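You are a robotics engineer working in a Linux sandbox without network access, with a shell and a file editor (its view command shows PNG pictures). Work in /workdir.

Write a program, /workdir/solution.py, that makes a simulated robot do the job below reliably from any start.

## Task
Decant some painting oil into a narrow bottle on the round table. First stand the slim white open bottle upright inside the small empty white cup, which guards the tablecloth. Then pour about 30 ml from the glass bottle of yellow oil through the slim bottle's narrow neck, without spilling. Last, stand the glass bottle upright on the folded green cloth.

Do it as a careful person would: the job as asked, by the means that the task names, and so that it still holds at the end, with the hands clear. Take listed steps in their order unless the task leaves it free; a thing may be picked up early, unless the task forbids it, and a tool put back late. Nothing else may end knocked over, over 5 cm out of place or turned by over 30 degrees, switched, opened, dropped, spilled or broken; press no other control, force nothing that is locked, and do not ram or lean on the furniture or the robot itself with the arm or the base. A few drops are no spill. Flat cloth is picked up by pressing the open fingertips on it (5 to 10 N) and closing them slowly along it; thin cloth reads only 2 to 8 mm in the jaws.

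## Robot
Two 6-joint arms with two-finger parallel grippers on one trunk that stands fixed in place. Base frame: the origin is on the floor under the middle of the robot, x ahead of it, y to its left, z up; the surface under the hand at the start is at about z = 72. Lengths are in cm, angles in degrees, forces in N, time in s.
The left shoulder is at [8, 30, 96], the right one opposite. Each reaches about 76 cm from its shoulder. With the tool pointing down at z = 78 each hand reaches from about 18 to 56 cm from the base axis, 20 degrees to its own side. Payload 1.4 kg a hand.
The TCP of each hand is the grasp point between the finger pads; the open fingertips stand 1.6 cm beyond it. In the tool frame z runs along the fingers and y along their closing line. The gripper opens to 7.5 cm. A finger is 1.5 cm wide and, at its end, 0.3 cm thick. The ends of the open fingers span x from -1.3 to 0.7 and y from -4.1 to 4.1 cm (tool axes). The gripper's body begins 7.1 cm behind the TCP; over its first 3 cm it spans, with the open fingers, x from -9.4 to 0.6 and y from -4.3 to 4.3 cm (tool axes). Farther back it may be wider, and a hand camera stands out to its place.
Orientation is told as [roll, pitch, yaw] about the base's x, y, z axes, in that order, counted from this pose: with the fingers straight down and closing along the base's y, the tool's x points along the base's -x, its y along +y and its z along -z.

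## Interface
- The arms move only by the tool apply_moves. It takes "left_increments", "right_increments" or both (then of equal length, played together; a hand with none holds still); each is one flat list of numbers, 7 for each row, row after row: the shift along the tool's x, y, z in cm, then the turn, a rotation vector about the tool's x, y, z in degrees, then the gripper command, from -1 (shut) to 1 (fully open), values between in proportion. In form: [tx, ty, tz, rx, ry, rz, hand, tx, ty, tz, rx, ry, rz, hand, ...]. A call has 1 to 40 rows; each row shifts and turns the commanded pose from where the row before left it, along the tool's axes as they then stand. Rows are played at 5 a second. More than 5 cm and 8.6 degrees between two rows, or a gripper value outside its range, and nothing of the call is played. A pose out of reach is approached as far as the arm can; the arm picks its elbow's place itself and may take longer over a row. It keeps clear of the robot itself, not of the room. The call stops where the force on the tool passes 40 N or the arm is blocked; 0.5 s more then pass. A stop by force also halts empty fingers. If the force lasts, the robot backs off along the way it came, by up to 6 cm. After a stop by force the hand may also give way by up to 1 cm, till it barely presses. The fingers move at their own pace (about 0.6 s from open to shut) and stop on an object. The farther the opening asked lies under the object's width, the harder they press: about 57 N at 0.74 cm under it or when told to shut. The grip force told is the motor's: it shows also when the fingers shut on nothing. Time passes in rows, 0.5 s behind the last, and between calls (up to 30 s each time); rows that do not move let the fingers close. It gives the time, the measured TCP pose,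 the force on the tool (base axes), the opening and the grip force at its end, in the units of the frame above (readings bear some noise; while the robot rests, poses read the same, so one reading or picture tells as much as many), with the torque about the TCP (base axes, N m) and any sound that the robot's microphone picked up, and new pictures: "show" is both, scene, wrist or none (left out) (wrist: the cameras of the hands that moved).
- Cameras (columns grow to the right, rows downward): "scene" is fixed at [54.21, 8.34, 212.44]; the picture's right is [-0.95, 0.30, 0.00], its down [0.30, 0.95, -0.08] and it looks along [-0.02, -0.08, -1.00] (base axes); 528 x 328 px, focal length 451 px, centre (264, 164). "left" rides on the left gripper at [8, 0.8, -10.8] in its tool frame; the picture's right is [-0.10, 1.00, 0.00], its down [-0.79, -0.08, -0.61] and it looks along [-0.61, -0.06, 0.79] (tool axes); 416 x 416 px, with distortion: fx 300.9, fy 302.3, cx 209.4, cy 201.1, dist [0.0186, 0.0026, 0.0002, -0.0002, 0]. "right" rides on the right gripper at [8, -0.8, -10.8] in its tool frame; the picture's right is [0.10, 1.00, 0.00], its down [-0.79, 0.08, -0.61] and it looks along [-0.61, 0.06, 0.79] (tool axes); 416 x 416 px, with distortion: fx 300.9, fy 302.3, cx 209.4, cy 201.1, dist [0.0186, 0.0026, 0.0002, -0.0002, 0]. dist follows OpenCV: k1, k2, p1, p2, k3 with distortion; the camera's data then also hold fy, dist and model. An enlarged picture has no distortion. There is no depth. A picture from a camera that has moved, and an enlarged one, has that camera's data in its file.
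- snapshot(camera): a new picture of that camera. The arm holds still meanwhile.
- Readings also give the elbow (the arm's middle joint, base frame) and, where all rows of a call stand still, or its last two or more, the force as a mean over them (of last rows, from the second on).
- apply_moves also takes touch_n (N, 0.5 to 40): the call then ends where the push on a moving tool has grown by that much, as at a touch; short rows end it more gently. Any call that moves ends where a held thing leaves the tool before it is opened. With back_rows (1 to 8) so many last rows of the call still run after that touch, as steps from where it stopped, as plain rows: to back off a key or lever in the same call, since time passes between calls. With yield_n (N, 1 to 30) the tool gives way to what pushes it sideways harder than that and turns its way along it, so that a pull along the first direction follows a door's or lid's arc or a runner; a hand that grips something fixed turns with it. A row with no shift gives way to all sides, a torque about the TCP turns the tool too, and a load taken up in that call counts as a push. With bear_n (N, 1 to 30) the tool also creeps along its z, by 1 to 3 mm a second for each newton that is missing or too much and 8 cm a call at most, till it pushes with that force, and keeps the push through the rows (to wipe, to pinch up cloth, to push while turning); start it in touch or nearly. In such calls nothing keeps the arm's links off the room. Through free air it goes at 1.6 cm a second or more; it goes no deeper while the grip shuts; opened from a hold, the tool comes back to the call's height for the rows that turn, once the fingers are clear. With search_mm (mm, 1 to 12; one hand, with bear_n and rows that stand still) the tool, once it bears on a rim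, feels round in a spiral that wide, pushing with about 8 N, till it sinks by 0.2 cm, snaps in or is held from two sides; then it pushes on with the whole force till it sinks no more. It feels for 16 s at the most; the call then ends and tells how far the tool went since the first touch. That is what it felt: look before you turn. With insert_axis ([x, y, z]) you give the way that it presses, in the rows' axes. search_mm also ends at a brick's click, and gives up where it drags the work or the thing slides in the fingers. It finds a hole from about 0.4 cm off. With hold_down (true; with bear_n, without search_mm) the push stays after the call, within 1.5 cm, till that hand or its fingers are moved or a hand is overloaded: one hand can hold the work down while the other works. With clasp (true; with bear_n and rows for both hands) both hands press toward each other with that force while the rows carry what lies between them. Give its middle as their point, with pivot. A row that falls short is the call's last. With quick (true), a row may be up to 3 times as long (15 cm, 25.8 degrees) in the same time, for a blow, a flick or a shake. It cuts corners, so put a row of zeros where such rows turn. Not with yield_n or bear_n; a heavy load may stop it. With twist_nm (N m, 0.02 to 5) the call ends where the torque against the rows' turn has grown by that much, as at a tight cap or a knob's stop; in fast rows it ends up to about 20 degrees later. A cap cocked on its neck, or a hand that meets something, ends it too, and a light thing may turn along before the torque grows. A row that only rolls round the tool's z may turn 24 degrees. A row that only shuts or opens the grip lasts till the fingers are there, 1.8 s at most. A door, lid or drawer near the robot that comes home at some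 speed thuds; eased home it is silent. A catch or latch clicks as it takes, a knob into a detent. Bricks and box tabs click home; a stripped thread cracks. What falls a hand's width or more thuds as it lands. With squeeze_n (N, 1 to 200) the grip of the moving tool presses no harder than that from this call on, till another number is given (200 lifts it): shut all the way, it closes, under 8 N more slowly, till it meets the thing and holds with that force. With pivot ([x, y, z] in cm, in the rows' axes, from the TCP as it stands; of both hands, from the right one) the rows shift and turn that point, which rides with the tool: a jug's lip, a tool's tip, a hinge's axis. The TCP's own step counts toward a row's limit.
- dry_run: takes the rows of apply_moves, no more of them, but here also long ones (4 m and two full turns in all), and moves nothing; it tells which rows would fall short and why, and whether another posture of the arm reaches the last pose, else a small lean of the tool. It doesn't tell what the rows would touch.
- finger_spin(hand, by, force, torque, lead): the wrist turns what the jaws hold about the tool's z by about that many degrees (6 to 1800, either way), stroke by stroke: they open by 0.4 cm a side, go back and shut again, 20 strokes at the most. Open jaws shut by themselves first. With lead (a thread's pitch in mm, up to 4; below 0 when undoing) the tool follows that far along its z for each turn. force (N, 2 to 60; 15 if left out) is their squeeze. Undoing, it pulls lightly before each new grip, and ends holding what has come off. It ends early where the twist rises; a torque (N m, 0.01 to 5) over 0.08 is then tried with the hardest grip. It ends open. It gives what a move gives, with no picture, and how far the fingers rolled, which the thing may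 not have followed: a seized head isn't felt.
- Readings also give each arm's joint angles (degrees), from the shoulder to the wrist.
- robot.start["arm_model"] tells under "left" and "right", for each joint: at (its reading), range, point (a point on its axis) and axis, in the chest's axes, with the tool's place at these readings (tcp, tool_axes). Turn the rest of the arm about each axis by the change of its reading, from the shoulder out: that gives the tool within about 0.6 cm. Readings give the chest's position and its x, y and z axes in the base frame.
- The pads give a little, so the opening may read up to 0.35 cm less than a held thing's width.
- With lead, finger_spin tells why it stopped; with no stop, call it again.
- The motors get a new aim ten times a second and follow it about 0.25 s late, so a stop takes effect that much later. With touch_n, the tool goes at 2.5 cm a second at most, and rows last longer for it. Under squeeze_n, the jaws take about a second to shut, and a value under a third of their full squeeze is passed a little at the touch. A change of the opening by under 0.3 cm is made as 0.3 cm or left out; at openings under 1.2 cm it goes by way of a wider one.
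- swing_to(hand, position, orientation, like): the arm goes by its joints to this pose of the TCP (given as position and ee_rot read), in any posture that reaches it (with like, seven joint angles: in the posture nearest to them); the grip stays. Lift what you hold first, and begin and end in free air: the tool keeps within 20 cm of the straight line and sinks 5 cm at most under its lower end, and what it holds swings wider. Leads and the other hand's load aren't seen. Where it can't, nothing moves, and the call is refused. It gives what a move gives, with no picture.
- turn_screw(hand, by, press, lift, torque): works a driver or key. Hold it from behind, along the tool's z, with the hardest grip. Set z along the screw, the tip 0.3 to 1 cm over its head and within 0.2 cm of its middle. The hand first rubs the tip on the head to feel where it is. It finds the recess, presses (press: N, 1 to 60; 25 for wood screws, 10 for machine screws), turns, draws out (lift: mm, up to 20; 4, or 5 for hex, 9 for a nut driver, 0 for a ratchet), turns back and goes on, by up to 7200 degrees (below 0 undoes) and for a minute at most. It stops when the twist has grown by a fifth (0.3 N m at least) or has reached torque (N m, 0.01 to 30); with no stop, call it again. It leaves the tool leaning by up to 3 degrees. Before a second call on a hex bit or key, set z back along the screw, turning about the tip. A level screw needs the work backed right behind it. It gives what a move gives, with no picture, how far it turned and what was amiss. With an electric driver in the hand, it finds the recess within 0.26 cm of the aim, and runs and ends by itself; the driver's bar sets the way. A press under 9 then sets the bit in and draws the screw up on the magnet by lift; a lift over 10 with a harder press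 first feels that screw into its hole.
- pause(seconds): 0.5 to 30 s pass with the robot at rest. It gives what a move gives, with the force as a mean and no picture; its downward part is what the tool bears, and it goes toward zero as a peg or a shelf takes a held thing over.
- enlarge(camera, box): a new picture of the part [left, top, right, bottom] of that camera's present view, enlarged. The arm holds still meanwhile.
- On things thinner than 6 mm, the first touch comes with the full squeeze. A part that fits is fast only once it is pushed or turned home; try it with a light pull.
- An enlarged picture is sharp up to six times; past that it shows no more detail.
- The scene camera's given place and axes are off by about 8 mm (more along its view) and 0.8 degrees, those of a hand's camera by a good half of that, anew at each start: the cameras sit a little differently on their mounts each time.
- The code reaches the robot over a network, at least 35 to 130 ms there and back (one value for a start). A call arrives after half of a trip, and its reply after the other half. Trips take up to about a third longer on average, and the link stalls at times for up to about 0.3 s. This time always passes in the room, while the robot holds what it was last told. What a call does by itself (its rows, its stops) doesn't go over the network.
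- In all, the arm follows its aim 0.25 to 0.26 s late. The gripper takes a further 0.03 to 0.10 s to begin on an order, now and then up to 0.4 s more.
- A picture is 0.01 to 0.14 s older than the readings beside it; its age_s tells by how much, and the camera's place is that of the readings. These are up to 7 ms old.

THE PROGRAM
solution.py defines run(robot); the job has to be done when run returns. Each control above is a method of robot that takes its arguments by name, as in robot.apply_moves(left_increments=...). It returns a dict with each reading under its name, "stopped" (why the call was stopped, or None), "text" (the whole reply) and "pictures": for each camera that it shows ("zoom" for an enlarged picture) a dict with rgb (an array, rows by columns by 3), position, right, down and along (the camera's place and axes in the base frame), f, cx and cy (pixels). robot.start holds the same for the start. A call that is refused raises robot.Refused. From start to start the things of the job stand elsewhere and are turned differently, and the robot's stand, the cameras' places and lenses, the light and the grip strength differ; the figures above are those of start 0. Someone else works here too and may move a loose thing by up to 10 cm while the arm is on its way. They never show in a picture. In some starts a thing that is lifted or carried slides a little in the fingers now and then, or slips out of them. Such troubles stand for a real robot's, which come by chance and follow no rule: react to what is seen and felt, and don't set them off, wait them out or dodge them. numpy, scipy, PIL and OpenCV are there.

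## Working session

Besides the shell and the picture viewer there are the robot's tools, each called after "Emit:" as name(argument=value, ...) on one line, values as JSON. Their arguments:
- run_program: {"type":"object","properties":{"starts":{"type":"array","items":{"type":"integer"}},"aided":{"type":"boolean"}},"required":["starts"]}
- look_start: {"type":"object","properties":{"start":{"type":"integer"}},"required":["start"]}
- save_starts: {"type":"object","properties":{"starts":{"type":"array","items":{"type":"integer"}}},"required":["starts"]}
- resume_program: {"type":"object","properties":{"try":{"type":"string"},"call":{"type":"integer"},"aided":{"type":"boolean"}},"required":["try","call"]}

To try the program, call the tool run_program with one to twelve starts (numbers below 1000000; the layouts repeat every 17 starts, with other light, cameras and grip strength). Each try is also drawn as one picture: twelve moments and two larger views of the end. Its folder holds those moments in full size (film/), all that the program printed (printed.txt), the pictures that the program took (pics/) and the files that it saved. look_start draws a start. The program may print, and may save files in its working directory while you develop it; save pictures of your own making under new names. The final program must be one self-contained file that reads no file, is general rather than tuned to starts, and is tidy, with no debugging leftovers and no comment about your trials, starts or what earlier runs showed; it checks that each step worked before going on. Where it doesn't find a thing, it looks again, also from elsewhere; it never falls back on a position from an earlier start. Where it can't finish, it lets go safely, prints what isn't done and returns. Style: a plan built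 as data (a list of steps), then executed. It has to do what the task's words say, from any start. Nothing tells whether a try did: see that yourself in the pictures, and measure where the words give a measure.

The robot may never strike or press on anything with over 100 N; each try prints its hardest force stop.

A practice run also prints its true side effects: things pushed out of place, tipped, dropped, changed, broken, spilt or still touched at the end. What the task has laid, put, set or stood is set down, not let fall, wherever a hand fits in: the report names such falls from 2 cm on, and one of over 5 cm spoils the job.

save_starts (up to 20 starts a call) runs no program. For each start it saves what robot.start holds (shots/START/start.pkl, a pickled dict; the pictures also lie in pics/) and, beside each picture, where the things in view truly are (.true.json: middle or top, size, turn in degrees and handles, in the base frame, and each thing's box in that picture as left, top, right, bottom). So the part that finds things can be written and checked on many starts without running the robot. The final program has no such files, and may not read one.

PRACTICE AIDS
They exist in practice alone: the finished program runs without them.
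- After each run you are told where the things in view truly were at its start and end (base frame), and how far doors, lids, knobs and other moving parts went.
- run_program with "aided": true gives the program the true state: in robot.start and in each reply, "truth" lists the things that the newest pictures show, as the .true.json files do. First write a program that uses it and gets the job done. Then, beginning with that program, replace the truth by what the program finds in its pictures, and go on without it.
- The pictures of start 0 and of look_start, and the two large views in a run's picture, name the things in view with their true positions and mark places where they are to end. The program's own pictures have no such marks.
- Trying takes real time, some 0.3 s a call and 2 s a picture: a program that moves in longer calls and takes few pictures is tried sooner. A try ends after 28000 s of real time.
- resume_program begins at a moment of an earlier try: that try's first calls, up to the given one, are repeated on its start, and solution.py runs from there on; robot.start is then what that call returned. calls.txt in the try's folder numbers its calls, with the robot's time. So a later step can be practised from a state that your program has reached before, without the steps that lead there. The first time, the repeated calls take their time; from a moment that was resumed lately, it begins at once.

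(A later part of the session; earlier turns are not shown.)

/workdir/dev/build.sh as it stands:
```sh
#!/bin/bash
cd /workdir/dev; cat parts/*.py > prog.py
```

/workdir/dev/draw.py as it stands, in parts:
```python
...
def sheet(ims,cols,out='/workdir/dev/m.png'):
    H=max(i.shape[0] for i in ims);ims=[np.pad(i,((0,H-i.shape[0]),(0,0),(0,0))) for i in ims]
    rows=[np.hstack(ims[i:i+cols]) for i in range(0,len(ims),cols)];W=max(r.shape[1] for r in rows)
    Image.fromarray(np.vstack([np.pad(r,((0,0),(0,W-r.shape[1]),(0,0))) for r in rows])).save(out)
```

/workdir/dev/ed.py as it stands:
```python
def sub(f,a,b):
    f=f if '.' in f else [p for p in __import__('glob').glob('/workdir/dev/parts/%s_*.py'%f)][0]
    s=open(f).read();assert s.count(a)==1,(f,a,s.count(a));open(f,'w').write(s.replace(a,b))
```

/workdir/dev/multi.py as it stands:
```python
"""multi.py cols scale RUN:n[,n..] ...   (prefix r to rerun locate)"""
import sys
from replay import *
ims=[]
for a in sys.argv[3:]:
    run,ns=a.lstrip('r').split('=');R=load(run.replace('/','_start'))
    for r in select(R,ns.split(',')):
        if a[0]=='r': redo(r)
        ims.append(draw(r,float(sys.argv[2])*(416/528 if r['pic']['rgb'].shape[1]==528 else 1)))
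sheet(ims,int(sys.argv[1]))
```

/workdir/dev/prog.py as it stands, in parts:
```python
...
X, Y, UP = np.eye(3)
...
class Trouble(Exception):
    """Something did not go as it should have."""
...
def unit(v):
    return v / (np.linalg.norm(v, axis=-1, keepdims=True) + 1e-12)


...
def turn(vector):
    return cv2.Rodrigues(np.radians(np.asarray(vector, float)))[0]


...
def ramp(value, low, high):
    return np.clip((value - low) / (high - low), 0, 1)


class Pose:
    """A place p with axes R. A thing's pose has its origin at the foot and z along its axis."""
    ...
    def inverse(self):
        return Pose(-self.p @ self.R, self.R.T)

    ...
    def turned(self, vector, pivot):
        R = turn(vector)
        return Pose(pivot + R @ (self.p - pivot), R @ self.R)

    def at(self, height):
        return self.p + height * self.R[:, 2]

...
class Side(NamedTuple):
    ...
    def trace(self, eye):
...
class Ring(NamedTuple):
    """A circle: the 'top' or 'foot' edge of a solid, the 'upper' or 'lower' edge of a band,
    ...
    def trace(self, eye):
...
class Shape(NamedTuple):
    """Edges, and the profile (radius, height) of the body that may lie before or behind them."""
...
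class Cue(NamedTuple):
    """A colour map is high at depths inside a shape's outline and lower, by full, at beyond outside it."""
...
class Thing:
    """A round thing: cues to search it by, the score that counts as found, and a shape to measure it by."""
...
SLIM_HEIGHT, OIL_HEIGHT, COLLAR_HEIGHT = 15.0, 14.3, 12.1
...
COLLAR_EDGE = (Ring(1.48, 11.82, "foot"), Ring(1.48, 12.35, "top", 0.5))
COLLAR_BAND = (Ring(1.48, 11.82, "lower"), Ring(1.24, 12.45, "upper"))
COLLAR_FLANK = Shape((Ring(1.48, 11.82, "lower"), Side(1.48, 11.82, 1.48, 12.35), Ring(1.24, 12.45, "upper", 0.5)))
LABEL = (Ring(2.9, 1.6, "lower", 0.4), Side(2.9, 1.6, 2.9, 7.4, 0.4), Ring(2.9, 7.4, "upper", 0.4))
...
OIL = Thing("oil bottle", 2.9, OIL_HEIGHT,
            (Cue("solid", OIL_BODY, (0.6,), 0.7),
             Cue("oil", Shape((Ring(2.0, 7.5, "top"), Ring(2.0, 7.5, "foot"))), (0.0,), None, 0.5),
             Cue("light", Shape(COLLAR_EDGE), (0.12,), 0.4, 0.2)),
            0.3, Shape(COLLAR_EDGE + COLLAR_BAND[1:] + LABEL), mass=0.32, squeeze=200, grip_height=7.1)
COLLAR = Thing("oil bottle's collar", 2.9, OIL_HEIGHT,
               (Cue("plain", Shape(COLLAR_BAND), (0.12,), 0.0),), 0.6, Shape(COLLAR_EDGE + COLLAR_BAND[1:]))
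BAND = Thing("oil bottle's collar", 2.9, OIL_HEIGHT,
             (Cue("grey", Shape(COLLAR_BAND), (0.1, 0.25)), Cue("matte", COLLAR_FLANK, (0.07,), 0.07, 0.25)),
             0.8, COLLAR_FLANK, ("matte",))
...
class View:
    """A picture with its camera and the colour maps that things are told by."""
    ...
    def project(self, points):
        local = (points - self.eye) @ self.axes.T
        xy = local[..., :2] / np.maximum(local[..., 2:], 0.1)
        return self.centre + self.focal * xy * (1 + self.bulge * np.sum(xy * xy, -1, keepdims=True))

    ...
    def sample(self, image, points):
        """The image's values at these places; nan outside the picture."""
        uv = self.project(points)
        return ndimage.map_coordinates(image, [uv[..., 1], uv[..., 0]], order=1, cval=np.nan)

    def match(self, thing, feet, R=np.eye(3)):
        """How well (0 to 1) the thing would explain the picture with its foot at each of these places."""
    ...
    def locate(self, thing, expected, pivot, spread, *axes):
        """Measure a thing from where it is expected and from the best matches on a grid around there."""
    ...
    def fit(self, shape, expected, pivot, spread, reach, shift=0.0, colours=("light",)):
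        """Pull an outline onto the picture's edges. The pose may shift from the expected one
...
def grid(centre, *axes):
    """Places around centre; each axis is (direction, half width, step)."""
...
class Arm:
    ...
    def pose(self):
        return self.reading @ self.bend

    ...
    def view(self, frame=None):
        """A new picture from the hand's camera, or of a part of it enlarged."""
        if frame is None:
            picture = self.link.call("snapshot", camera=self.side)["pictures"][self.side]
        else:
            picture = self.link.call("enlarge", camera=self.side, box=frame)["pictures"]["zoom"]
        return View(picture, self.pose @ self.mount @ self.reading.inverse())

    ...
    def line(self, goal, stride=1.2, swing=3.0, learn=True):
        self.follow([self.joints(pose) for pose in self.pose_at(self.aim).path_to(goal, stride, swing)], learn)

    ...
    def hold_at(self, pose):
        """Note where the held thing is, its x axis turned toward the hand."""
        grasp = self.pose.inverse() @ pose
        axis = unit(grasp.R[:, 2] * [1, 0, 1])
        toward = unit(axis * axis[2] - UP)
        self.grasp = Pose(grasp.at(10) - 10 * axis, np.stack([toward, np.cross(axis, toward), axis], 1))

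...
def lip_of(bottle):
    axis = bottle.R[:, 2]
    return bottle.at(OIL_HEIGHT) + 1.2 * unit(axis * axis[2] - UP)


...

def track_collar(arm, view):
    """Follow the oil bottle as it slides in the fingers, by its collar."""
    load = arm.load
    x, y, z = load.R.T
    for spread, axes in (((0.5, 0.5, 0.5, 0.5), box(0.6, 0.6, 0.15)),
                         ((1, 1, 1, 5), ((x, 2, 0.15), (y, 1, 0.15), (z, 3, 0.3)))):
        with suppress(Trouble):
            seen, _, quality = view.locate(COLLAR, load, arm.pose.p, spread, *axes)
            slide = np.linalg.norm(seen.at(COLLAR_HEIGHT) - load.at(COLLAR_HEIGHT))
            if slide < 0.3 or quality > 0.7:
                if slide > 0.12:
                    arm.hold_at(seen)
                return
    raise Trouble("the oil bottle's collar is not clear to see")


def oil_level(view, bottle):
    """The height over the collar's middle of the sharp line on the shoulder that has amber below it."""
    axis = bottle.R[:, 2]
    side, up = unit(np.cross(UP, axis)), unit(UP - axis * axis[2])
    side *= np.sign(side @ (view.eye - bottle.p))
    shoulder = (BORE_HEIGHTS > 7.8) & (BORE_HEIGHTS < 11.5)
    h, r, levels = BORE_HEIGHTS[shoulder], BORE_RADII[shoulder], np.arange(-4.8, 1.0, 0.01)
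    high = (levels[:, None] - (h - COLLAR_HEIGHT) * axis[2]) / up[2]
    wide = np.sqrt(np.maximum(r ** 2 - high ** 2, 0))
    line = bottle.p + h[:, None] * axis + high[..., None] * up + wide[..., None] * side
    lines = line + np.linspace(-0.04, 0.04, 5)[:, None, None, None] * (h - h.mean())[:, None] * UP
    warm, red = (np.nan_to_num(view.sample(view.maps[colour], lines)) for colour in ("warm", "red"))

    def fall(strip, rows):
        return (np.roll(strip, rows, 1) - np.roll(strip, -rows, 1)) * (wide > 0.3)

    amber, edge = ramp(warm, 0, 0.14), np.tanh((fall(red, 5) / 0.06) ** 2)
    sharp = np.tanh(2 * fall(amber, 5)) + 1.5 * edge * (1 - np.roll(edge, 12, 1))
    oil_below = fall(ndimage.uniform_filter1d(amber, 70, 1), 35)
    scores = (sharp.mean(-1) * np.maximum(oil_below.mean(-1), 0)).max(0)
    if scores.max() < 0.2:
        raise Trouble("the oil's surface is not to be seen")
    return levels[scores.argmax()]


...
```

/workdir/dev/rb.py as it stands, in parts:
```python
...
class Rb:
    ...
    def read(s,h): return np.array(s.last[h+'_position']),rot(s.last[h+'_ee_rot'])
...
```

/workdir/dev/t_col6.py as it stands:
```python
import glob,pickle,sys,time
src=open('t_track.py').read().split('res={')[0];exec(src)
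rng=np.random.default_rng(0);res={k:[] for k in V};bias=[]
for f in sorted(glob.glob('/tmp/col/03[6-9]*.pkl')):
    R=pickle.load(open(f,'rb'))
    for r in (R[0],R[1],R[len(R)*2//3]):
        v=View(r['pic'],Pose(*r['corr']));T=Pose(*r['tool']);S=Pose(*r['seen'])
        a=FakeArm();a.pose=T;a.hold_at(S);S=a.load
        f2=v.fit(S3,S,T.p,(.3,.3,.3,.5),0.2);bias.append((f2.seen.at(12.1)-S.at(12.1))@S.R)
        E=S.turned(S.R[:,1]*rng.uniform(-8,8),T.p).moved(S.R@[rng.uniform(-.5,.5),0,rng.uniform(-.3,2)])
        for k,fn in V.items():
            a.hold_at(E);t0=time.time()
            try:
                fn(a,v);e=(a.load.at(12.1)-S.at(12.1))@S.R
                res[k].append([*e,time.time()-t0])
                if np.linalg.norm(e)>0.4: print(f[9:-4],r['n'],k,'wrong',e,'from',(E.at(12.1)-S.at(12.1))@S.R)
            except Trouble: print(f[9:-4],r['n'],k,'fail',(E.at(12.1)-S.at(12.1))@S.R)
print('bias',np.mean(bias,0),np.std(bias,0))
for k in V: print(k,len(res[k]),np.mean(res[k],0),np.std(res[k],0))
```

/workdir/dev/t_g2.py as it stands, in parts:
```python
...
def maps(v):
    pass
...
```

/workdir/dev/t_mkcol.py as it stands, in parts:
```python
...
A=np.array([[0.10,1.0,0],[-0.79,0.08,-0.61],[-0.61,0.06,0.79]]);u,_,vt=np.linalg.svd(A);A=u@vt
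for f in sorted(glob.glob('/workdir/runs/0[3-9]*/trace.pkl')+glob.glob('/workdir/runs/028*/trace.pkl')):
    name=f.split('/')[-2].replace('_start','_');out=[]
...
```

```bash
cd /workdir/dev; cp -r parts /tmp/parts_039; cat > /tmp/e.py <<'E'
from ed import sub
sub('b','''COLLAR = Thing("oil bottle's collar", 2.9, OIL_HEIGHT,
               (Cue("plain", Shape(COLLAR_BAND), (0.12,), 0.0),), 0.6, Shape(COLLAR_EDGE + COLLAR_BAND[1:]))
''','''COLLAR = Thing("oil bottle's collar", 2.9, OIL_HEIGHT,
               tuple(Cue("light", Shape(edges), (0.08,), 0.08, 0.1) for edges in (COLLAR_RINGS[:2], COLLAR_RINGS[2:])),
               0.22, Shape(COLLAR_RINGS))
''')
sub('b','''COLLAR_FLANK = ''','''COLLAR_RINGS = (Ring(1.48, 11.82, "foot"), Ring(1.48, 12.35, "top"), Ring(1.255, 12.45, "hole"))
COLLAR_FLANK = ''')
s=open('parts/f_pour.py').read()
a=s.index('def track_collar');b=s.index('def oil_level')
s=s[:a]+'''def track_collar(arm, view):
    """Follow the oil bottle by its collar, as it slides along its axis and turns about the fingers' pads."""
    load = arm.load
    x, y, z = load.R.T
    feet = grid(load.p, (x, 2, 0.1), (y, 0.2, 0.1), (z, 2.6, 0.2))
    scores = view.match(COLLAR, feet, load.R)
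    if scores.max() < COLLAR.enough:
        raise Trouble("the oil bottle's collar is not clear to see")
    seen = view.fit(COLLAR.shape, Pose(feet[scores.argmax()], load.R), arm.pose.p, (0.2, 0.2, 0.2, 0.1), 0.12).seen
    slide = seen.p - load.p
    if np.linalg.norm(slide) > 0.1:
        angle = np.degrees(slide @ x / (COLLAR_HEIGHT - OIL.grip_height))
        arm.hold_at(seen.turned(angle * y, seen.at(COLLAR_HEIGHT)))


'''+s[b:]
open('parts/f_pour.py','w').write(s)
E
cat ed.py; PYTHONPATH=.:$PYTHONPATH python /tmp/e.py; ./build.sh; grep -n '"plain"\|rough' prog.py
cat > /tmp/variants.py <<'E'
S3=COLLAR.shape
V={'new':prog.track_collar}
E
python t_col6.py; python t_track.py '03[5-9]*' s
```

```text
def sub(f,a,b):
    f=f if '.' in f else [p for p in __import__('glob').glob('/workdir/dev/parts/%s_*.py'%f)][0]
    s=open(f).read();assert s.count(a)==1,(f,a,s.count(a));open(f,'w').write(s.replace(a,b))
327:        rough = ndimage.gaussian_gradient_magnitude(light, 1.0)
338:            "plain": ramp(low / high, 0.65, 0.8) * ramp(low, 60, 90) * (1 - ramp(rough, 0.004, 0.02)),
615:        """Pass through these joint angles, leading each joint by what sag and friction take from it."""
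778:        """A hand has brought a thing to a new place."""
bias [-0.01 -0.   -0.03] [0.   0.01 0.01]
new 87 [-0.   -0.01 -0.02  0.27] [0.02 0.02 0.07 0.06]
035_112 new [ 0.11  0.11  0.1   0.29  0.13 -0.17] fails 0
035_128 new [0.06 0.05 0.09 0.35 0.17 0.29] fails 0
035_135 new [0.06 0.06 0.08 0.36 0.3  0.59] fails 0
036_125 new [0.07 0.07 0.05 0.26 0.21 0.02] fails 0
036_131 new [ 0.09  0.08  0.09  0.29  0.4  -0.18] fails 0
036_132 new [0.1  0.11 0.13 0.28 0.31 0.17] fails 0
037_121 new [ 0.07  0.15  0.07  0.31  0.13 -0.3 ] fails 0
038_140 new [0.07 0.08 0.1  0.33 0.16 0.41] fails 0
038_141 new [0.06 0.04 0.07 0.27 0.27 0.06] fails 0
038_143 new [0.06 0.07 0.09 0.32 0.13 0.46] fails 0
038_144 new [0.08 0.09 0.13 0.33 0.31 0.03] fails 0
038_145 new [0.05 0.05 0.06 0.26 0.12 0.11] fails 0
038_146 new [0.12 0.16 0.1  0.28 0.27 0.26] fails 0
038_147 new [0.06 0.04 0.07 0.32 0.17 0.17] fails 0
038_151 new [0.1  0.18 0.13 0.28 0.2  0.1 ] fails 0
038_152 new [ 0.04  0.06  0.07  0.31  0.14 -0.16] fails 0
038_153 new [ 0.06  0.07  0.11  0.27  0.19 -0.2 ] fails 0
038_156 new [ 0.07  0.2   0.06  0.3   0.17 -0.14] fails 0
039_125 new [ 0.07  0.07  0.05  0.32  0.19 -0.1 ] fails 0
039_135 new [ 0.05  0.05  0.13  0.44  0.15 -0.37] fails 0
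039_137 new [ 0.13  0.21  0.18  0.29  0.39 -0.2 ] fails 1
039_146 new [0.1  0.15 0.1  0.3  0.6  0.49] fails 0
039_150 new [0.08 0.06 0.09 0.33 0.48 0.51] fails 0
039_153 new [0.07 0.05 0.07 0.3  0.15 0.23] fails 0
039_160 new [0.06 0.08 0.07 0.26 0.11 0.18] fails 0
039_161 new [0.09 0.09 0.12 0.31 0.22 0.06] fails 0
039_162 new [ 0.07  0.05  0.06  0.23  0.39 -0.17] fails 0
039_163 new [0.08 0.11 0.08 0.28 0.15 0.27] fails 0
039_164 new [ 0.07  0.04  0.1   0.28  0.31 -0.16] fails 0
039_165 new [0.07 0.06 0.09 0.32 0.18 0.02] fails 0
new rms [0.08 0.1  0.1  0.3  0.26 0.26] max [0.13 0.21 0.18 0.44 0.6  0.59]
```

```bash
cd /workdir/dev; cat > /tmp/e.py <<'E'
from ed import sub
sub('c','''        rough = ndimage.gaussian_gradient_magnitude(light, 1.0)
''','')
sub('c','''            "plain": ramp(low / high, 0.65, 0.8) * ramp(low, 60, 90) * (1 - ramp(rough, 0.004, 0.02)),
''','')
E
PYTHONPATH=.:$PYTHONPATH python /tmp/e.py; ./build.sh
cat > /tmp/a.py <<'E'
import glob,pickle
from draw import *
np.set_printoptions(suppress=True,precision=2,linewidth=220)
for f in sorted(glob.glob('/tmp/col/039_1[345]*.pkl')):
    R=pickle.load(open(f,'rb'));o=[];w=[]
    for r in R:
        v=View(r['pic'],Pose(*r['corr']));S=Pose(*r['seen']);x,y,z=S.R.T
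        o.append(v.match(COLLAR,grid(S.p+[.03,.04,.02],(x,.6,.1),(y,.2,.1),(z,1,.2)),S.R).max())
        if len(o)%5==1: w.append(v.match(COLLAR,grid(S.p-3.8*z,(x,2,.1),(y,.2,.1),(z,2.6,.2)),S.R).max())
    print(f[9:-4],np.array(o),'absent',np.array(w))
E
PYTHONPATH=.:$PYTHONPATH python /tmp/a.py
```

```text
039_135 [0.9  0.67 0.66 0.64 0.69 0.68 0.69 0.57 0.48 0.44 0.42 0.45 0.43 0.39 0.46 0.44 0.41 0.51 0.58 0.59 0.6  0.97] absent [0.25 0.19 0.13 0.15 0.19]
039_137 [0.87 0.76 0.79 0.76 0.71 0.68 0.66 0.68 0.55 0.56 0.5  0.47 0.45 0.45 0.4  0.51 0.52 0.44 0.47 0.43 0.64 0.6  0.6  0.91] absent [0.22 0.2  0.18 0.17 0.18]
039_146 [0.93 0.74 0.7  0.63 0.61 0.6  0.52 0.55 0.54 0.43 0.43 0.37 0.4  0.42 0.4  0.43 0.44 0.41 0.45 0.45 0.56 0.48 0.48 0.45 0.97] absent [0.23 0.16 0.12 0.17 0.17]
039_150 [0.95 0.78 0.75 0.58 0.68 0.68 0.63 0.59 0.51 0.52 0.52 0.57 0.61 0.48 0.5  0.42 0.44 0.44 0.53 0.39 0.54 0.43 0.48 0.39 0.38 0.46 0.8 ] absent [0.21 0.2  0.19 0.28 0.27 0.28]
039_153 [0.88 0.77 0.69 0.64 0.62 0.59 0.62 0.62 0.63 0.56 0.54 0.54 0.5  0.5  0.46 0.47 0.46 0.48 0.44 0.51 0.51 0.55 0.55 0.56 0.93] absent [0.33 0.22 0.2  0.15 0.18]
```

```bash
cd /workdir/dev; grep -E "see COLLAR|GRIP" ../runs/039_start137/trace.txt | cut -c1-120 | head -30;  python t_track.py 039_137 v; cat > /tmp/a.py <<'E'
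import glob,pickle
from draw import *
np.set_printoptions(suppress=True,precision=2,linewidth=220)
d=[]
for f in sorted(glob.glob('/tmp/col/*.pkl')):
    R=pickle.load(open(f,'rb'))
    y=np.array([(Pose(*r['tool']).inverse()@Pose(*r['seen']).at(12.1))[1] for r in R]);y0=(Pose(*R[0]['tool']).inverse()@Pose(*R[0]['load']).at(12.1))[1]
    d.append(np.abs(np.diff([y0,*y])).max())
    if d[-1]>0.15: print(f,np.array([y0,*y]))
print(np.sort(d))
E
PYTHONPATH=.:$PYTHONPATH python /tmp/a.py
```

```text
12 t30 GRIP 2.90 [-0.09  0.02 10.23] bend [ 0.38 -4.62 -0.24]
49 t110 GRIP 5.65 [-0.05 -0.11  6.81] bend [ 1.99 -1.59  1.71]
51 t113   see COLLAR sc 0.74 q 0.99 (0.46 0.99) d [-0.36 -0.17  0.1 ] lean [-0.  -0.1  0. ] 
60 t138   see COLLAR sc 0.72 q 0.98 (0.98 0.98) d [0.03 0.05 0.02] lean [-0. -0. -0.] 
63 t142   see COLLAR sc 0.82 q 0.96 (0.96 0.96) d [0.06 0.04 0.05] lean [-0. -0. -0.] 
66 t145   see COLLAR sc 0.77 q 0.96 (0.96 0.96) d [ 0.06 -0.01  0.  ] lean [-0. -0. -0.] 
69 t148   see COLLAR sc 0.88 q 0.93 (0.93 0.93) d [ 0.11 -0.    0.05] lean [-0.  -0.  -0.1] 
72 t150   see COLLAR sc 0.92 q 0.93 (0.93 0.93) d [ 0.14 -0.    0.02] lean [-0.  -0.  -0.1] 
75 t152   see COLLAR sc 0.77 q 0.95 (0.95 0.95) d [-0.04  0.04  0.02] lean [-0. -0. -0.] 
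77 t152   see COLLAR sc 0.77 q 0.96 (0.96 0.96) d [-0.05  0.04  0.02] lean [-0. -0. -0.] 
79 t155   see COLLAR sc 0.86 q 0.92 (0.92 0.92) d [-0.07 -0.01  0.03] lean [-0. -0. -0.] 
82 t158   see COLLAR sc 0.82 q 0.86 (0.86 0.86) d [-0.08  0.02  0.01] lean [-0. -0. -0.] 
85 t160   see COLLAR sc 0.79 q 0.88 (0.88 0.88) d [ 0.02 -0.09  0.01] lean [-0. -0. -0.] 
88 t162   see COLLAR sc 0.81 q 0.86 (0.86 0.86) d [-0.1   0.02  0.04] lean [-0. -0. -0.] 
91 t164   see COLLAR sc 0.83 q 0.90 (0.90 0.90) d [-0.09 -0.01  0.01] lean [-0. -0. -0.] 
94 t166   see COLLAR sc 0.83 q 0.84 (0.84 0.84) d [-0.08  0.04 -0.01] lean [-0. -0. -0.] 
97 t168   see COLLAR sc 0.80 q 0.82 (0.82 0.82) d [-0.13  0.02  0.02] lean [-0. -0. -0.] 
100 t171   see COLLAR sc 0.87 q 0.92 (0.92 0.92) d [ 0.03 -0.04  0.04] lean [-0. -0. -0.] 
103 t173   see COLLAR sc 0.83 q 0.91 (0.91 0.91) d [ 0.04  0.01 -0.02] lean [-0. -0. -0.] 
106 t175   see COLLAR sc 0.82 q 0.86 (0.86 0.86) d [ 0.03 -0.01 -0.01] lean [-0. -0. -0.] 
109 t177   see COLLAR sc 0.86 q 0.90 (0.90 0.90) d [ 0.01  0.   -0.  ] lean [-0. -0. -0.] 
112 t179   see COLLAR sc 0.80 q 0.80 (0.80 0.80) d [ 0.04 -0.09 -0.01] lean [-0. -0.  0.] 
118 t186   see COLLAR sc 0.84 q 0.92 (0.92 0.92) d [ 0.06 -0.    0.  ] lean [-0. -0. -0.] 
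121 t189   see COLLAR sc 0.80 q 0.90 (0.90 0.90) d [ 0.01 -0.07 -0.09] lean [-0. -0. -0.] 
124 t191   see COLLAR sc 0.88 q 0.87 (0.87 0.87) d [ 0.1  -0.05  0.01] lean [-0. -0. -0.] 
130 t202   see COLLAR sc 0.73 q 0.98 (0.98 0.98) d [-0.07 -0.01 -0.04] lean [-0.1 -0.  -0. ] 
039_137 new [ 0.13  0.21  0.18  0.29  0.39 -0.2 ] fails 1
[[ 60.    63.    66.    69.    72.    75.    77.    79.    82.    85.    88.    91.    94.    97.   100.   103.   106.   109.   112.   118.   121.   124.  ]
 [  0.3    0.33   0.24   0.19   0.17   0.05   0.05   0.14  -0.05   0.07  -0.     0.03  -0.05  -0.12  -0.05  -0.13  -0.03  -0.08  -0.08   0.1    0.11   0.  ]
 [ -1.42  -1.43  -1.63  -1.77  -1.78  -1.89  -1.89  -1.95  -2.02  -2.12  -2.04  -2.16  -2.14  -2.15  -2.07  -2.12  -2.11  -2.16  -2.04  -1.91  -1.96  -2.01]
 [  5.24   4.84   4.94   4.97   4.99   5.27   5.27   5.14   5.22   5.41   5.26   5.27   5.39   5.41   5.45   5.46   5.34   5.4    5.52   5.06   5.15   5.2 ]
 [ -1.21  -0.95  -1.43  -1.78  -1.55  -1.39  -1.39  -1.22  -1.34  -1.54  -1.44  -1.77  -2.13  -1.43  -1.51  -1.76  -1.66  -1.57  -2.15  -1.26  -1.97  -1.3 ]]
new rms [0.13 0.21 0.18 0.29 0.39 0.2 ] max [0.13 0.21 0.18 0.29 0.39 0.2 ]
/tmp/col/028_108.pkl [ 0.06 -0.17 -0.12 -0.11 -0.11 -0.13 -0.11 -0.1  -0.07 -0.1  -0.1  -0.17 -0.13 -0.13 -0.11 -0.1  -0.14 -0.11 -0.1  -0.08 -0.1  -0.1  -0.13 -0.07 -0.19]
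/tmp/col/032_103.pkl [-0.   -0.28 -0.22 -0.27 -0.26 -0.2  -0.17 -0.18 -0.17 -0.19 -0.18 -0.16 -0.2  -0.18 -0.19 -0.22 -0.21 -0.21 -0.18 -0.16 -0.19 -0.18 -0.19 -0.2 ]
/tmp/col/032_120.pkl [-0.14 -0.16  0.02]
/tmp/col/032_121.pkl [-0.04  0.16  0.18  0.14  0.2   0.18  0.16  0.2   0.18  0.15  0.19  0.19  0.2   0.18  0.13  0.2   0.17  0.16  0.16  0.23  0.19  0.15  0.15  0.21  0.2   0.24  0.15]
/tmp/col/034_137.pkl [-0.11 -0.08  0.03  0.01  0.04  0.05  0.05  0.05  0.02  0.03  0.06 -0.01  0.02  0.07  0.01  0.07  0.03  0.05  0.06  0.05 -0.12  0.05 -0.02  0.   -0.06 -0.02]
/tmp/col/035_112.pkl [-0.13  0.04  0.1   0.07  0.11  0.07  0.1   0.1   0.09  0.05  0.01  0.06  0.02  0.07  0.09  0.1   0.15  0.11  0.14  0.07  0.11  0.07]
/tmp/col/035_128.pkl [ 0.03  0.08  0.03  0.08 -0.09  0.04  0.11  0.12  0.11  0.09  0.09  0.05  0.11  0.06  0.1   0.08  0.12  0.11  0.07  0.01  0.12  0.04  0.04]
/tmp/col/036_132.pkl [ 0.09 -0.25 -0.21 -0.13 -0.16 -0.17 -0.16 -0.17 -0.11 -0.15 -0.15 -0.14 -0.09 -0.13 -0.23 -0.18 -0.18 -0.12 -0.19 -0.13 -0.11 -0.16 -0.14 -0.17 -0.15 -0.24]
/tmp/col/037_121.pkl [-0.13  0.08  0.16  0.11  0.15  0.15  0.12  0.15  0.16  0.15  0.13  0.16  0.16  0.15  0.16  0.11  0.16  0.18  0.15  0.16  0.13  0.09  0.13  0.16  0.11  0.14  0.16  0.14  0.15  0.17  0.17  0.14  0.16  0.13  0.07]
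/tmp/col/038_141.pkl [ 0.12 -0.17 -0.05 -0.08 -0.05 -0.08 -0.06 -0.17 -0.18 -0.05 -0.08 -0.03 -0.07 -0.2  -0.01 -0.09 -0.07  0.   -0.04 -0.04 -0.1 ]
/tmp/col/038_144.pkl [-0.04 -0.1   0.07  0.03  0.13  0.08  0.08  0.09  0.05  0.03  0.08  0.15  0.07  0.1  -0.03  0.08  0.1   0.07  0.06  0.1   0.09  0.1   0.06]
/tmp/col/038_151.pkl [-0.11  0.07  0.08  0.17  0.13  0.11  0.12  0.16  0.11  0.15  0.12  0.17  0.11  0.18  0.11  0.18  0.15  0.15  0.18  0.14  0.11  0.17  0.17  0.16  0.16  0.15  0.05]
/tmp/col/038_152.pkl [-0.02 -0.18 -0.12 -0.13 -0.11 -0.14 -0.17 -0.11 -0.12 -0.12 -0.08 -0.18 -0.15 -0.08 -0.12 -0.11 -0.14 -0.13 -0.08 -0.11 -0.09 -0.1  -0.1  -0.09 -0.14 -0.12 -0.12 -0.11 -0.11 -0.14]
/tmp/col/039_135.pkl [-0.11  0.12  0.09  0.06  0.07  0.13  0.09  0.09  0.06  0.12  0.12  0.12  0.13  0.11  0.11  0.11  0.01 -0.02  0.03 -0.02  0.04 -0.02  0.02]
/tmp/col/039_137.pkl [ 0.11 -0.29 -0.26 -0.23 -0.27 -0.22 -0.22 -0.21 -0.21 -0.22 -0.24 -0.23 -0.21 -0.24 -0.25 -0.24 -0.2  -0.24 -0.23 -0.23 -0.26 -0.21 -0.33 -0.2  -0.3 ]
/tmp/col/039_146.pkl [ 0.03 -0.03  0.1   0.08  0.03  0.1   0.09  0.07 -0.07  0.12  0.07  0.06  0.08  0.05  0.09  0.1   0.05  0.09  0.11  0.04  0.02  0.12  0.05  0.06  0.09  0.01]
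/tmp/col/039_162.pkl [-0.   -0.06 -0.08 -0.01  0.03  0.06 -0.09 -0.06 -0.13  0.04 -0.07 -0.02  0.03  0.02 -0.03  0.    0.02  0.02 -0.02  0.05 -0.03  0.02  0.03 -0.08]
/tmp/col/039_164.pkl [-0.05  0.12  0.12  0.02  0.17  0.05  0.09  0.11  0.11  0.14  0.14  0.1   0.09  0.06  0.15  0.13  0.1   0.11  0.16  0.17  0.14  0.14  0.12  0.12  0.12  0.12]
/tmp/col/039_165.pkl [ 0.06 -0.16 -0.11 -0.09 -0.23 -0.11 -0.12 -0.07 -0.09 -0.09 -0.09 -0.13 -0.13 -0.12 -0.12 -0.09 -0.13 -0.16 -0.15 -0.14 -0.11 -0.07 -0.1  -0.14 -0.2 ]
[0.05 0.06 0.07 0.07 0.07 0.08 0.08 0.09 0.09 0.1  0.1  0.1  0.1  0.1  0.1  0.1  0.11 0.11 0.12 0.12 0.12 0.12 0.12 0.13 0.13 0.13 0.13 0.14 0.16 0.17 0.17 0.17 0.17 0.17 0.17 0.18 0.18 0.18 0.19 0.22 0.22 0.23 0.24
 0.28 0.29 0.34 0.4 ]
```

```bash
cd /workdir/dev; cat > /tmp/e.py <<'E'
from ed import sub
sub('f','''    feet = grid(load.p, (x, 2, 0.1), (y, 0.2, 0.1), (z, 2.6, 0.2))
    scores = view.match(COLLAR, feet, load.R)
    if scores.max() < COLLAR.enough:
        raise''','''    for width, enough in ((0.2, 1.5 * COLLAR.enough), (0.8, COLLAR.enough)):
        feet = grid(load.p, (x, 2, 0.1), (y, width, 0.1), (z, 2.6, 0.2))
        scores = view.match(COLLAR, feet, load.R)
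        if scores.max() > enough:
            break
    else:
        raise''')
sub('b','0.22, Shape(COLLAR_RINGS))','0.25, Shape(COLLAR_RINGS))')
E
PYTHONPATH=.:$PYTHONPATH python /tmp/e.py; ./build.sh; python t_track.py 039_137,036_132,032_103,028_108 s
cat > t_stream.py <<'E'
"""Crops of the stream from both cameras."""
import sys,glob
from replay import *
ims=[]
for a in sys.argv[1:]:
    R=load(a.replace('/','_start'));L=open('/workdir/runs/'+a.replace('/','_start')+'/trace.txt').read().split('\n')
    ns=[int(l.split()[0]) for l in L if 'GAUGE' in l and float(l.split('head')[1].split()[0])>0.33]
    for n in (ns[len(ns)//3],ns[len(ns)*3//4]):
        r=[r for r in R if r['n']==n-1][0];v=View(r['pic'],Pose(*r['corr']));m=[m for m in r['marks'] if m['thing']=='MOUTH'][0];S=Pose(*m['seen'])
        c=v.project(S.at(15.5)).astype(int);im=np.pad(r['pic']['rgb'],((90,90),(90,90),(0,0)))[c[1]:c[1]+180,c[0]:c[0]+180]
        im=np.ascontiguousarray(np.rot90(im,1));im=cv2.resize(im,(260,260),interpolation=cv2.INTER_CUBIC);cv2.putText(im,f'{a} {n}',(3,16),0,0.5,(255,0,0),1);ims.append(im)
        r=[r for r in R if r['n']==n][0];v=View(r['pic'],Pose(*r['corr']));B=Pose(*r['marks'][0]['seen'])
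        c=v.project(lip_of(B)-0.8*UP).astype(int);im=np.pad(r['pic']['rgb'],((90,90),(90,90),(0,0)))[c[1]:c[1]+180,c[0]:c[0]+180]
        ims.append(cv2.resize(np.ascontiguousarray(im[::-1,::-1]),(260,260),interpolation=cv2.INTER_CUBIC))
sheet(ims,8)
E
python t_stream.py 039/125 039/135 039/137 039/146 039/153 039/160 039/161 039/162 039/163 039/164
```

```text
028_108 new [ 0.08  0.06  0.07  0.24  0.25 -0.01] fails 0
032_103 new [0.1  0.24 0.15 0.31 0.16 0.16] fails 0
036_132 new [0.1  0.11 0.13 0.28 0.31 0.17] fails 0
039_137 new [ 0.14  0.25  0.18  0.27  0.19 -0.12] fails 0
new rms [0.11 0.18 0.14 0.28 0.24 0.13] max [0.14 0.25 0.18 0.31 0.31 0.17]
```

View /workdir/dev/m.png

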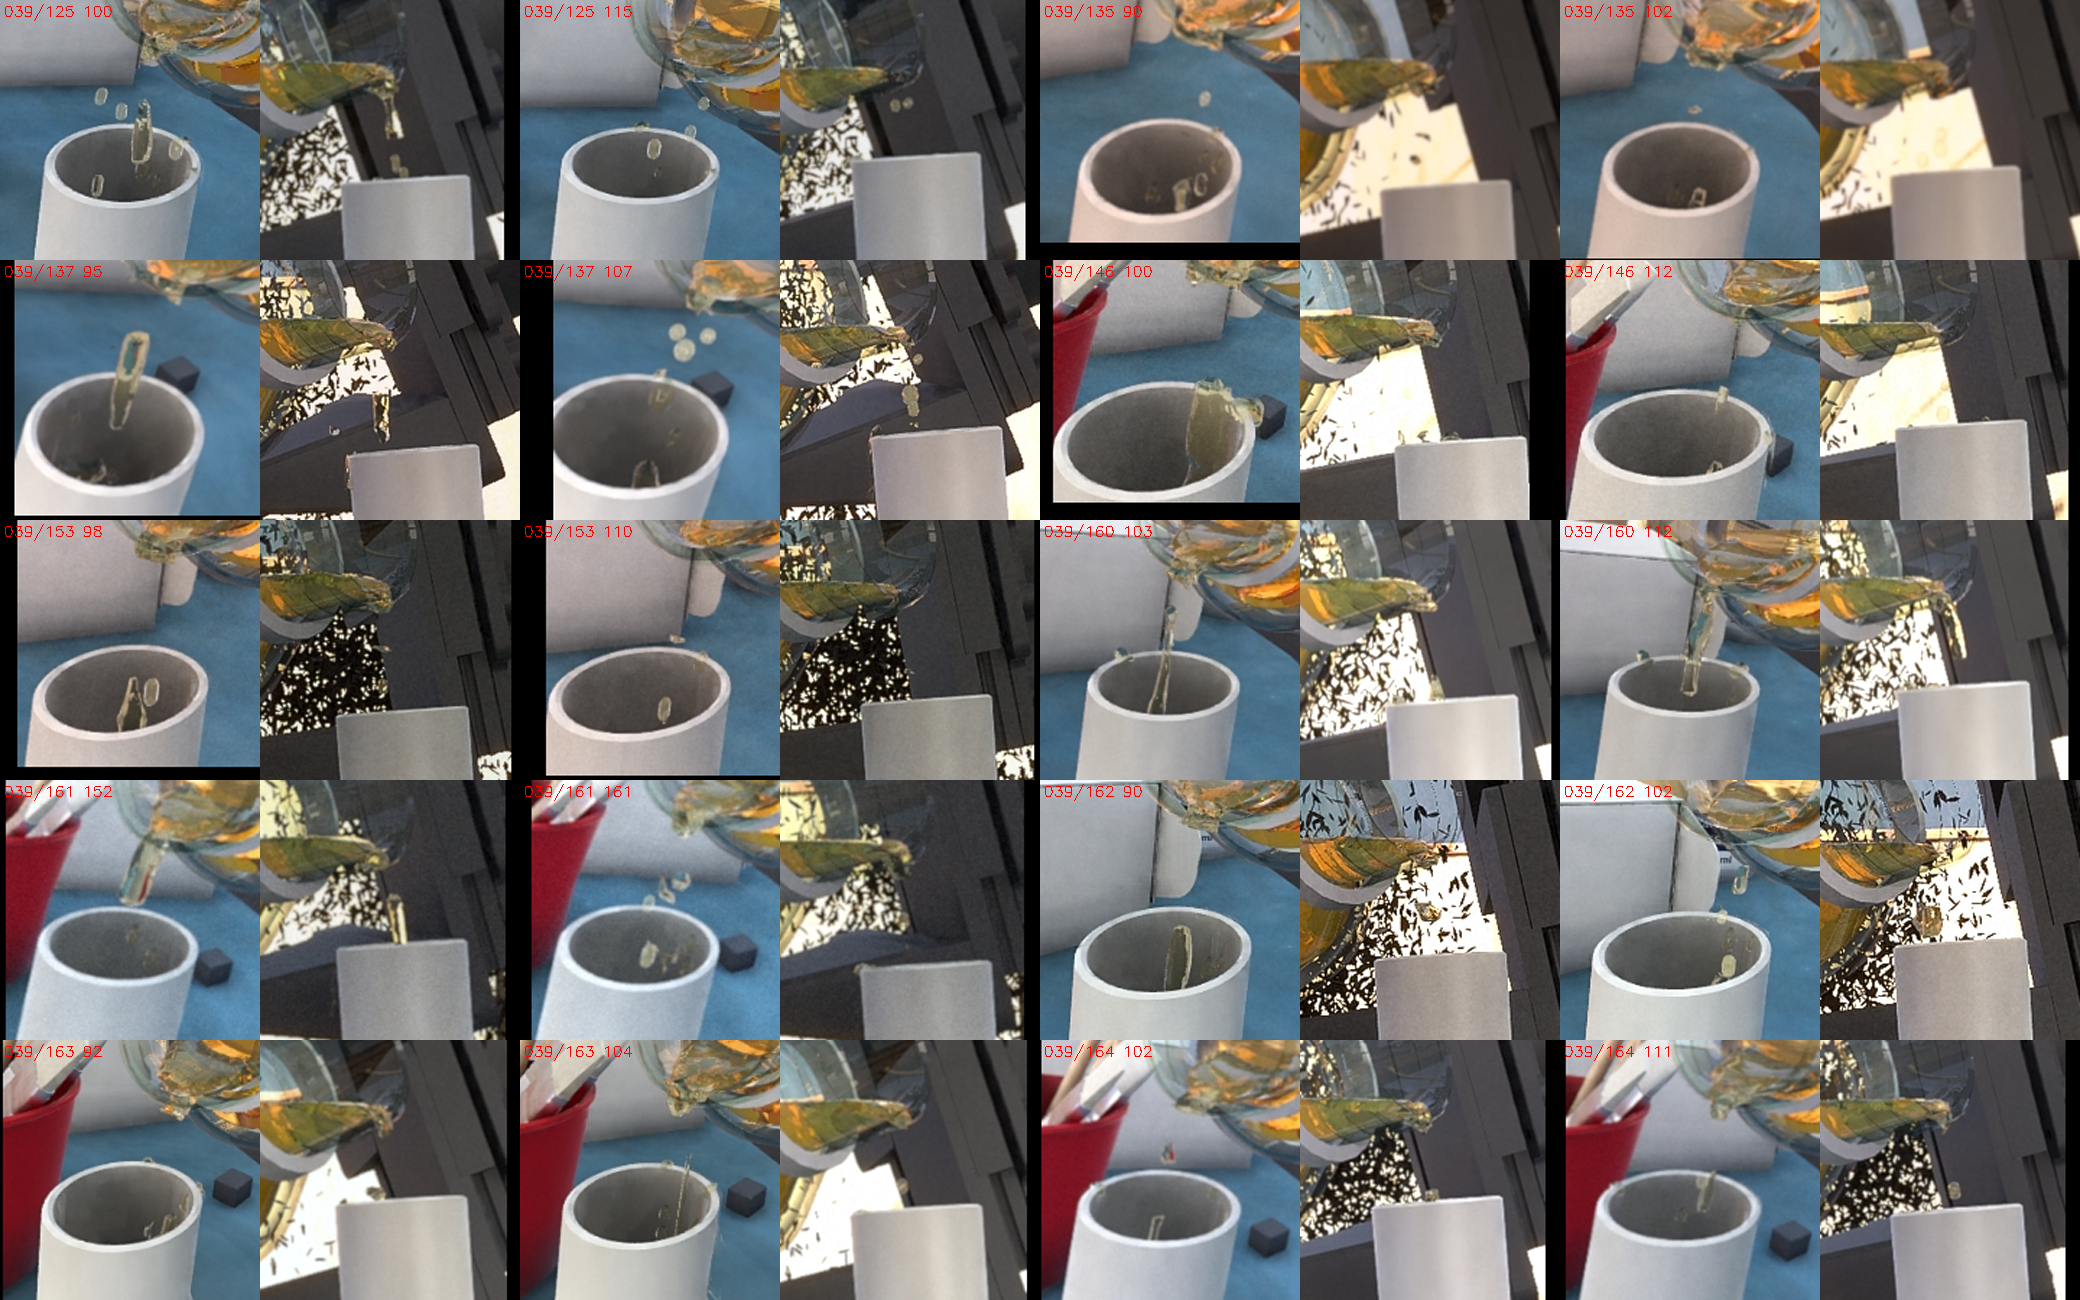

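```bash
cd /workdir/dev; cat > t_stream2.py <<'E'
import sys,glob,re
from replay import *
us=np.linspace(-1.5,1.5,121);hs=np.linspace(1.6,-0.6,89);own=[];wat=[];dirs=[]
def patch(v,M,col):
    d=unit((M-v.eye)*[1,1,0]);side=np.cross(d,UP)
    return v.sample(v.maps[col],M+us[None,:,None]*side+hs[:,None,None]*UP),side
for f in sorted(glob.glob('/workdir/runs/03[689]*/trace.txt')):
    L=open(f).read().split('\n');ns=[int(l.split()[0]) for l in L if 'GAUGE' in l and l[0].isdigit() and float(l.split('head')[1].split()[0])>0.3]
    n0=[int(l.split()[0]) for l in L if 'GAUGE' in l and l[0].isdigit() and -0.5<float(l.split('head')[1].split()[0])<-0.05][:2]
    if not ns or not n0: continue
    R=pickle.load(open(f[:-3]+'pkl','rb'));course=float([l for l in L if 'STANCE' in l][-1].split()[3]);F=turn(course*UP);A=[];B=[]
    for n in ns:
        try: r=[r for r in R if r['n']==n-1][0];v=View(r['pic'],Pose(*r['corr']));M=Pose(*[m for m in r['marks'] if m['thing'] in('MOUTH','NECK')][0]['seen']).at(15)
        except IndexError: continue
        lip=lip_of(Pose(*[m for m in r['marks'] if m['thing']=='COLLAR'][-1]['seen']))
        p,s1=patch(v,M,'warm');A.append(p)
        r=[r for r in R if r['n']==n][0];v=View(r['pic'],Pose(*r['corr']));Bo=Pose(*r['marks'][0]['seen']);E=Pose(lip_of(Bo)-lip+M-15*UP)
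        try: f2=v.locate(Thing('t',1,1,MOUTH.cues[:1],0.3,SLIM_TOP),E,E.at(15),(.5,.5,.5,.5),(v.axes[0],0.8,0.08),(UP,0.8,0.08))
        except Trouble: continue
        p,s2=patch(v,f2.seen.at(15),'warm');B.append(p);dirs.append([*(s1@F)[:2],*(s2@F)[:2],*((lip-M)@F),(lip_of(Bo)-f2.seen.at(15))@s2,(lip-M)@s2])
    own+=list(np.array(A)-np.nanmedian(A,0));wat+=list(np.array(B)-np.nanmedian(B,0)) if B else []
print(len(own),len(wat),np.mean(dirs,0),np.std(dirs,0))
ims=[]
for a in (own,wat):
    m=np.nanmean(np.clip(np.array(a)-0.02,0,0.1),0);m=np.nan_to_num(m);prof=m[(hs<0.5)&(hs>0.05)].mean(0);prof=np.maximum(prof-np.percentile(prof,40),0);c=(prof**2@us)/(prof**2).sum();print('centre %.2f'%c)
    im=cv2.cvtColor(cv2.resize((255*np.clip(m/np.percentile(m,99),0,1)).astype(np.uint8),None,fx=5,fy=5),cv2.COLOR_GRAY2RGB)
    for u in(-0.92,0,0.92): x=int((u+1.5)/0.025*5+2);cv2.line(im,(x,300),(x,340),(255,0,0))
    ims.append(im)
sheet(ims,2)
E
time python t_stream2.py 2>&1 | grep -v Warn
```

```text
  own+=list(np.array(A)-np.nanmedian(A,0));wat+=list(np.array(B)-np.nanmedian(B,0)) if B else []
264 199 [-0.47  0.88  0.78  0.62 -0.44 -0.02  1.43 -0.3  -0.36] [0.06 0.03 0.06 0.06 0.11 0.07 0.16 0.13 0.1 ]
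centre -0.85
centre -0.83
real	0m41.491s
user	0m38.897s
sys	0m1.426s
```

View /workdir/dev/m.png

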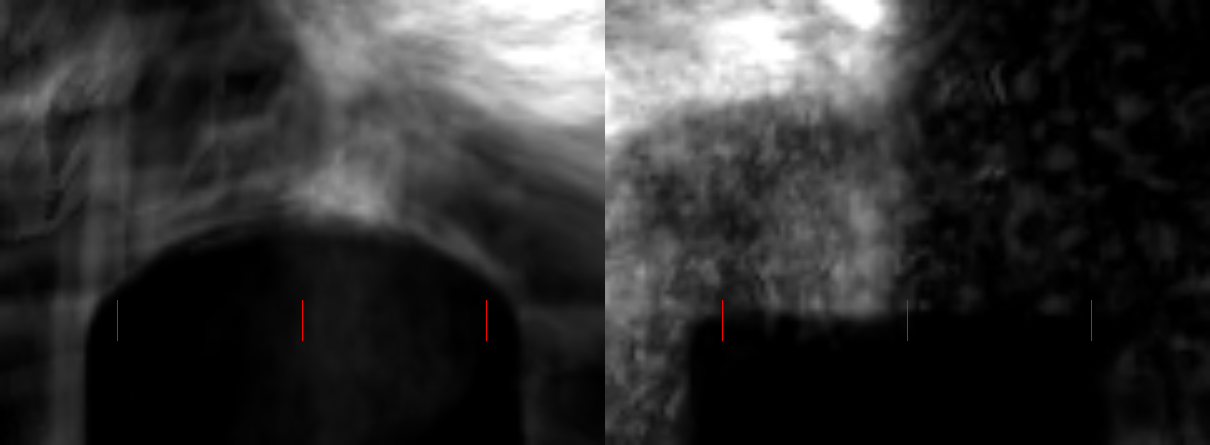

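```bash
cd /workdir/dev; cat > /tmp/e.py <<'E'
from ed import sub
sub('f','GAP, SHORT = 1.35, 0.45 ','GAP, SHORT = 1.35, 0.15 ')
E
PYTHONPATH=.:$PYTHONPATH python /tmp/e.py; ./build.sh; awk '$1<=22' ../runs/039_start160/trace.txt | cut -c1-200; python multi.py 4 1.0 039/161=23,75,77,20 039/160=6,8,10,20
```

```text
0 t0   see FINGERS sc 0.95 q 1.00 (0.30 1.00) d [-0.08  0.52 -0.27] lean [-0. -0. -0.] 
0 t0 mount left [-0.08 -0.52 -0.28]
0 t0   see FINGERS sc 0.92 q 0.99 (0.99 0.99) d [ 0.09  0.12 -0.34] lean [ 0. -0.  0.] 
0 t0 mount right [ 0.09 -0.12 -0.34]
0 t0 ## find the things
1 t0 KEYS snapshot False False None
1 t0 survey 0.62 0.80 0.64 0.68 oil  [47.  3.]e[0.7 1. ] cup [62.  8.]e[0.6 1.1] slim [70. 13.]e[1. 1.] gree [ 45. -24.]e[0.8 1.7]
1 t0 ## pick up the slim bottle
2 t14 KEYS apply_moves True True [-0.5, -0.3, -0.1]
2 t14 l 17 at [57.1 16.2 91.9] err [0.03 0.05 0.17] dq [ 0.1 -0.1 -0.2  0.2 -0.1 -0.1] sl 16 op 7.50
3 t14 watch 0.62 0.77 0.65 0.68 oil  [47.  3.]e[0.7 1. ] cup [62.  8.]e[0.6 1.1] slim [70. 13.]e[1. 1.] gree [ 45. -24.]e[0.8 1.7]
4 t14   see SLIM sc 0.67 q 0.98 (0.18 0.65 0.68 0.98) d [-0.14  1.11  0.49] lean [ 1.2 -4.9  0. ] true-place [ 1.14 -0.11 -0.49]
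5 t20 l 17 at [62.3 15.8 88.6] err [-0.17 -0.19 -0.5 ] dq [-0.3  0.5 -0.   0.2  0.2  0.1] sl 32 op 7.50
6 t20   see SLIM sc 0.72 q 0.89 (0.89 0.77 0.89 0.89 0.72) d [ 0.36 -0.18  0.14] lean [-0.9  0.9 -0. ] true-place [ 0.77  0.07 -0.63]
7 t23 l 5 at [66.1 14.9 85.9] err [-0.2  -0.02  0.17] dq [-0.1 -0.5  0.5  0.1  0.   0.2] sl 29 op 7.50
8 t23   see SLIM sc 0.56 q 0.87 (0.87 0.87 0.87) d [ 0.34 -0.14  0.05] lean [-0.2  0.4 -0. ] true-place [ 0.43  0.21 -0.69]
9 t26 l 5 at [70.7 13.9 83.2] err [0.11 0.07 0.36] dq [ 0.1 -0.3  0.1 -0.3 -0.1  0.1] sl 20 op 7.50
10 t26   see SLIM sc 0.32 q 0.49 (0.11 0.13 0.49 0.10 0.15) d [-1.22  0.24  0.11] lean [-0.1  0.  -0. ] true-place [ 1.65 -0.03 -0.8 ]
10 t26 ## setback: the slim bottle is not where it was expected
10 t26 ## free the hands after a setback
11 t29 l 9 at [68.2 14.3 92. ] err [ 0.02 -0.07 -0.59] dq [-0.1  0.8 -0.5  0.4  0.1 -0.2] sl 21 op 7.50
12 t35 l 22 at [30.9 32.9 99.2] err [-0.1  -0.08  0.23] dq [-0.1 -0.7  0.2  0.  -0.1 -0.1] sl 13 op 7.50
13 t38 r 11 at [ 30.9 -33.   98.9] err [-0.06 -0.01 -0.13] dq [ 0.1  0.   0.3 -0.1 -0.2  0.1] sl 10 op 7.50
13 t38 ## find the things
14 t38 survey 0.65 oil  [47.6  3.8]e[0.1 0.2] cup [62.6  8.8]e[0.  0.3] slim [70.6 13.8]e[0.4 0.2] gree [ 45.6 -23.2]e[0.2 0.9]
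14 t38 ## pick up the slim bottle
15 t46 l 18 at [57.7 16.9 91.9] err [0.08 0.1  0.21] dq [ 0.1 -0.3  0.1 -0.2  0.  -0. ] sl 19 op 7.50
16 t46 watch 0.61 0.76 0.63 0.83 oil  [47.6  3.8]e[0.1 0.2] cup [62.6  8.8]e[0.  0.3] slim [70.6 13.8]e[0.4 0.2] gree [ 45.6 -22.2]e[ 0.2 -0.1]
17 t46   see SLIM sc 0.62 q 0.99 (0.99 0.66) d [-0.89  0.22  0.47] lean [ 0.8 -1.7  0. ] true-place [ 1.32 -0.01 -0.47]
18 t54 l 25 at [60.8 16.3 86.6] err [-0.07  0.07 -0.27] dq [-0.   0.2 -0.1  0.5  0.2  0.1] sl 43 op 7.50
19 t54   see SLIM sc 0.47 q 0.76 (0.76 0.76 0.76 0.76 0.76) d [ 0.44 -0.01 -0.11] lean [-1.3  1.1  0. ] true-place [ 0.88 -0.01 -0.36]
20 t57 l 5 at [65.5 15.1 84.8] err [-0.18 -0.02  0.12] dq [-0.2 -0.5  0.5 -0.   0.3  0.3] sl 35 op 7.50
21 t57   see SLIM sc 0.35 q 0.75 (0.77 0.75 0.77 0.77 0.77) d [ 0.33 -0.29  0.18] lean [-0.   0.2 -0. ] true-place [ 0.55  0.28 -0.54]
22 t60 l 5 at [70.4 13.7 82.6] err [-0.06 -0.05 -0.12] dq [-0.   0.1  0.1 -0.1 -0.2  0. ] sl 26 op 7.50
```

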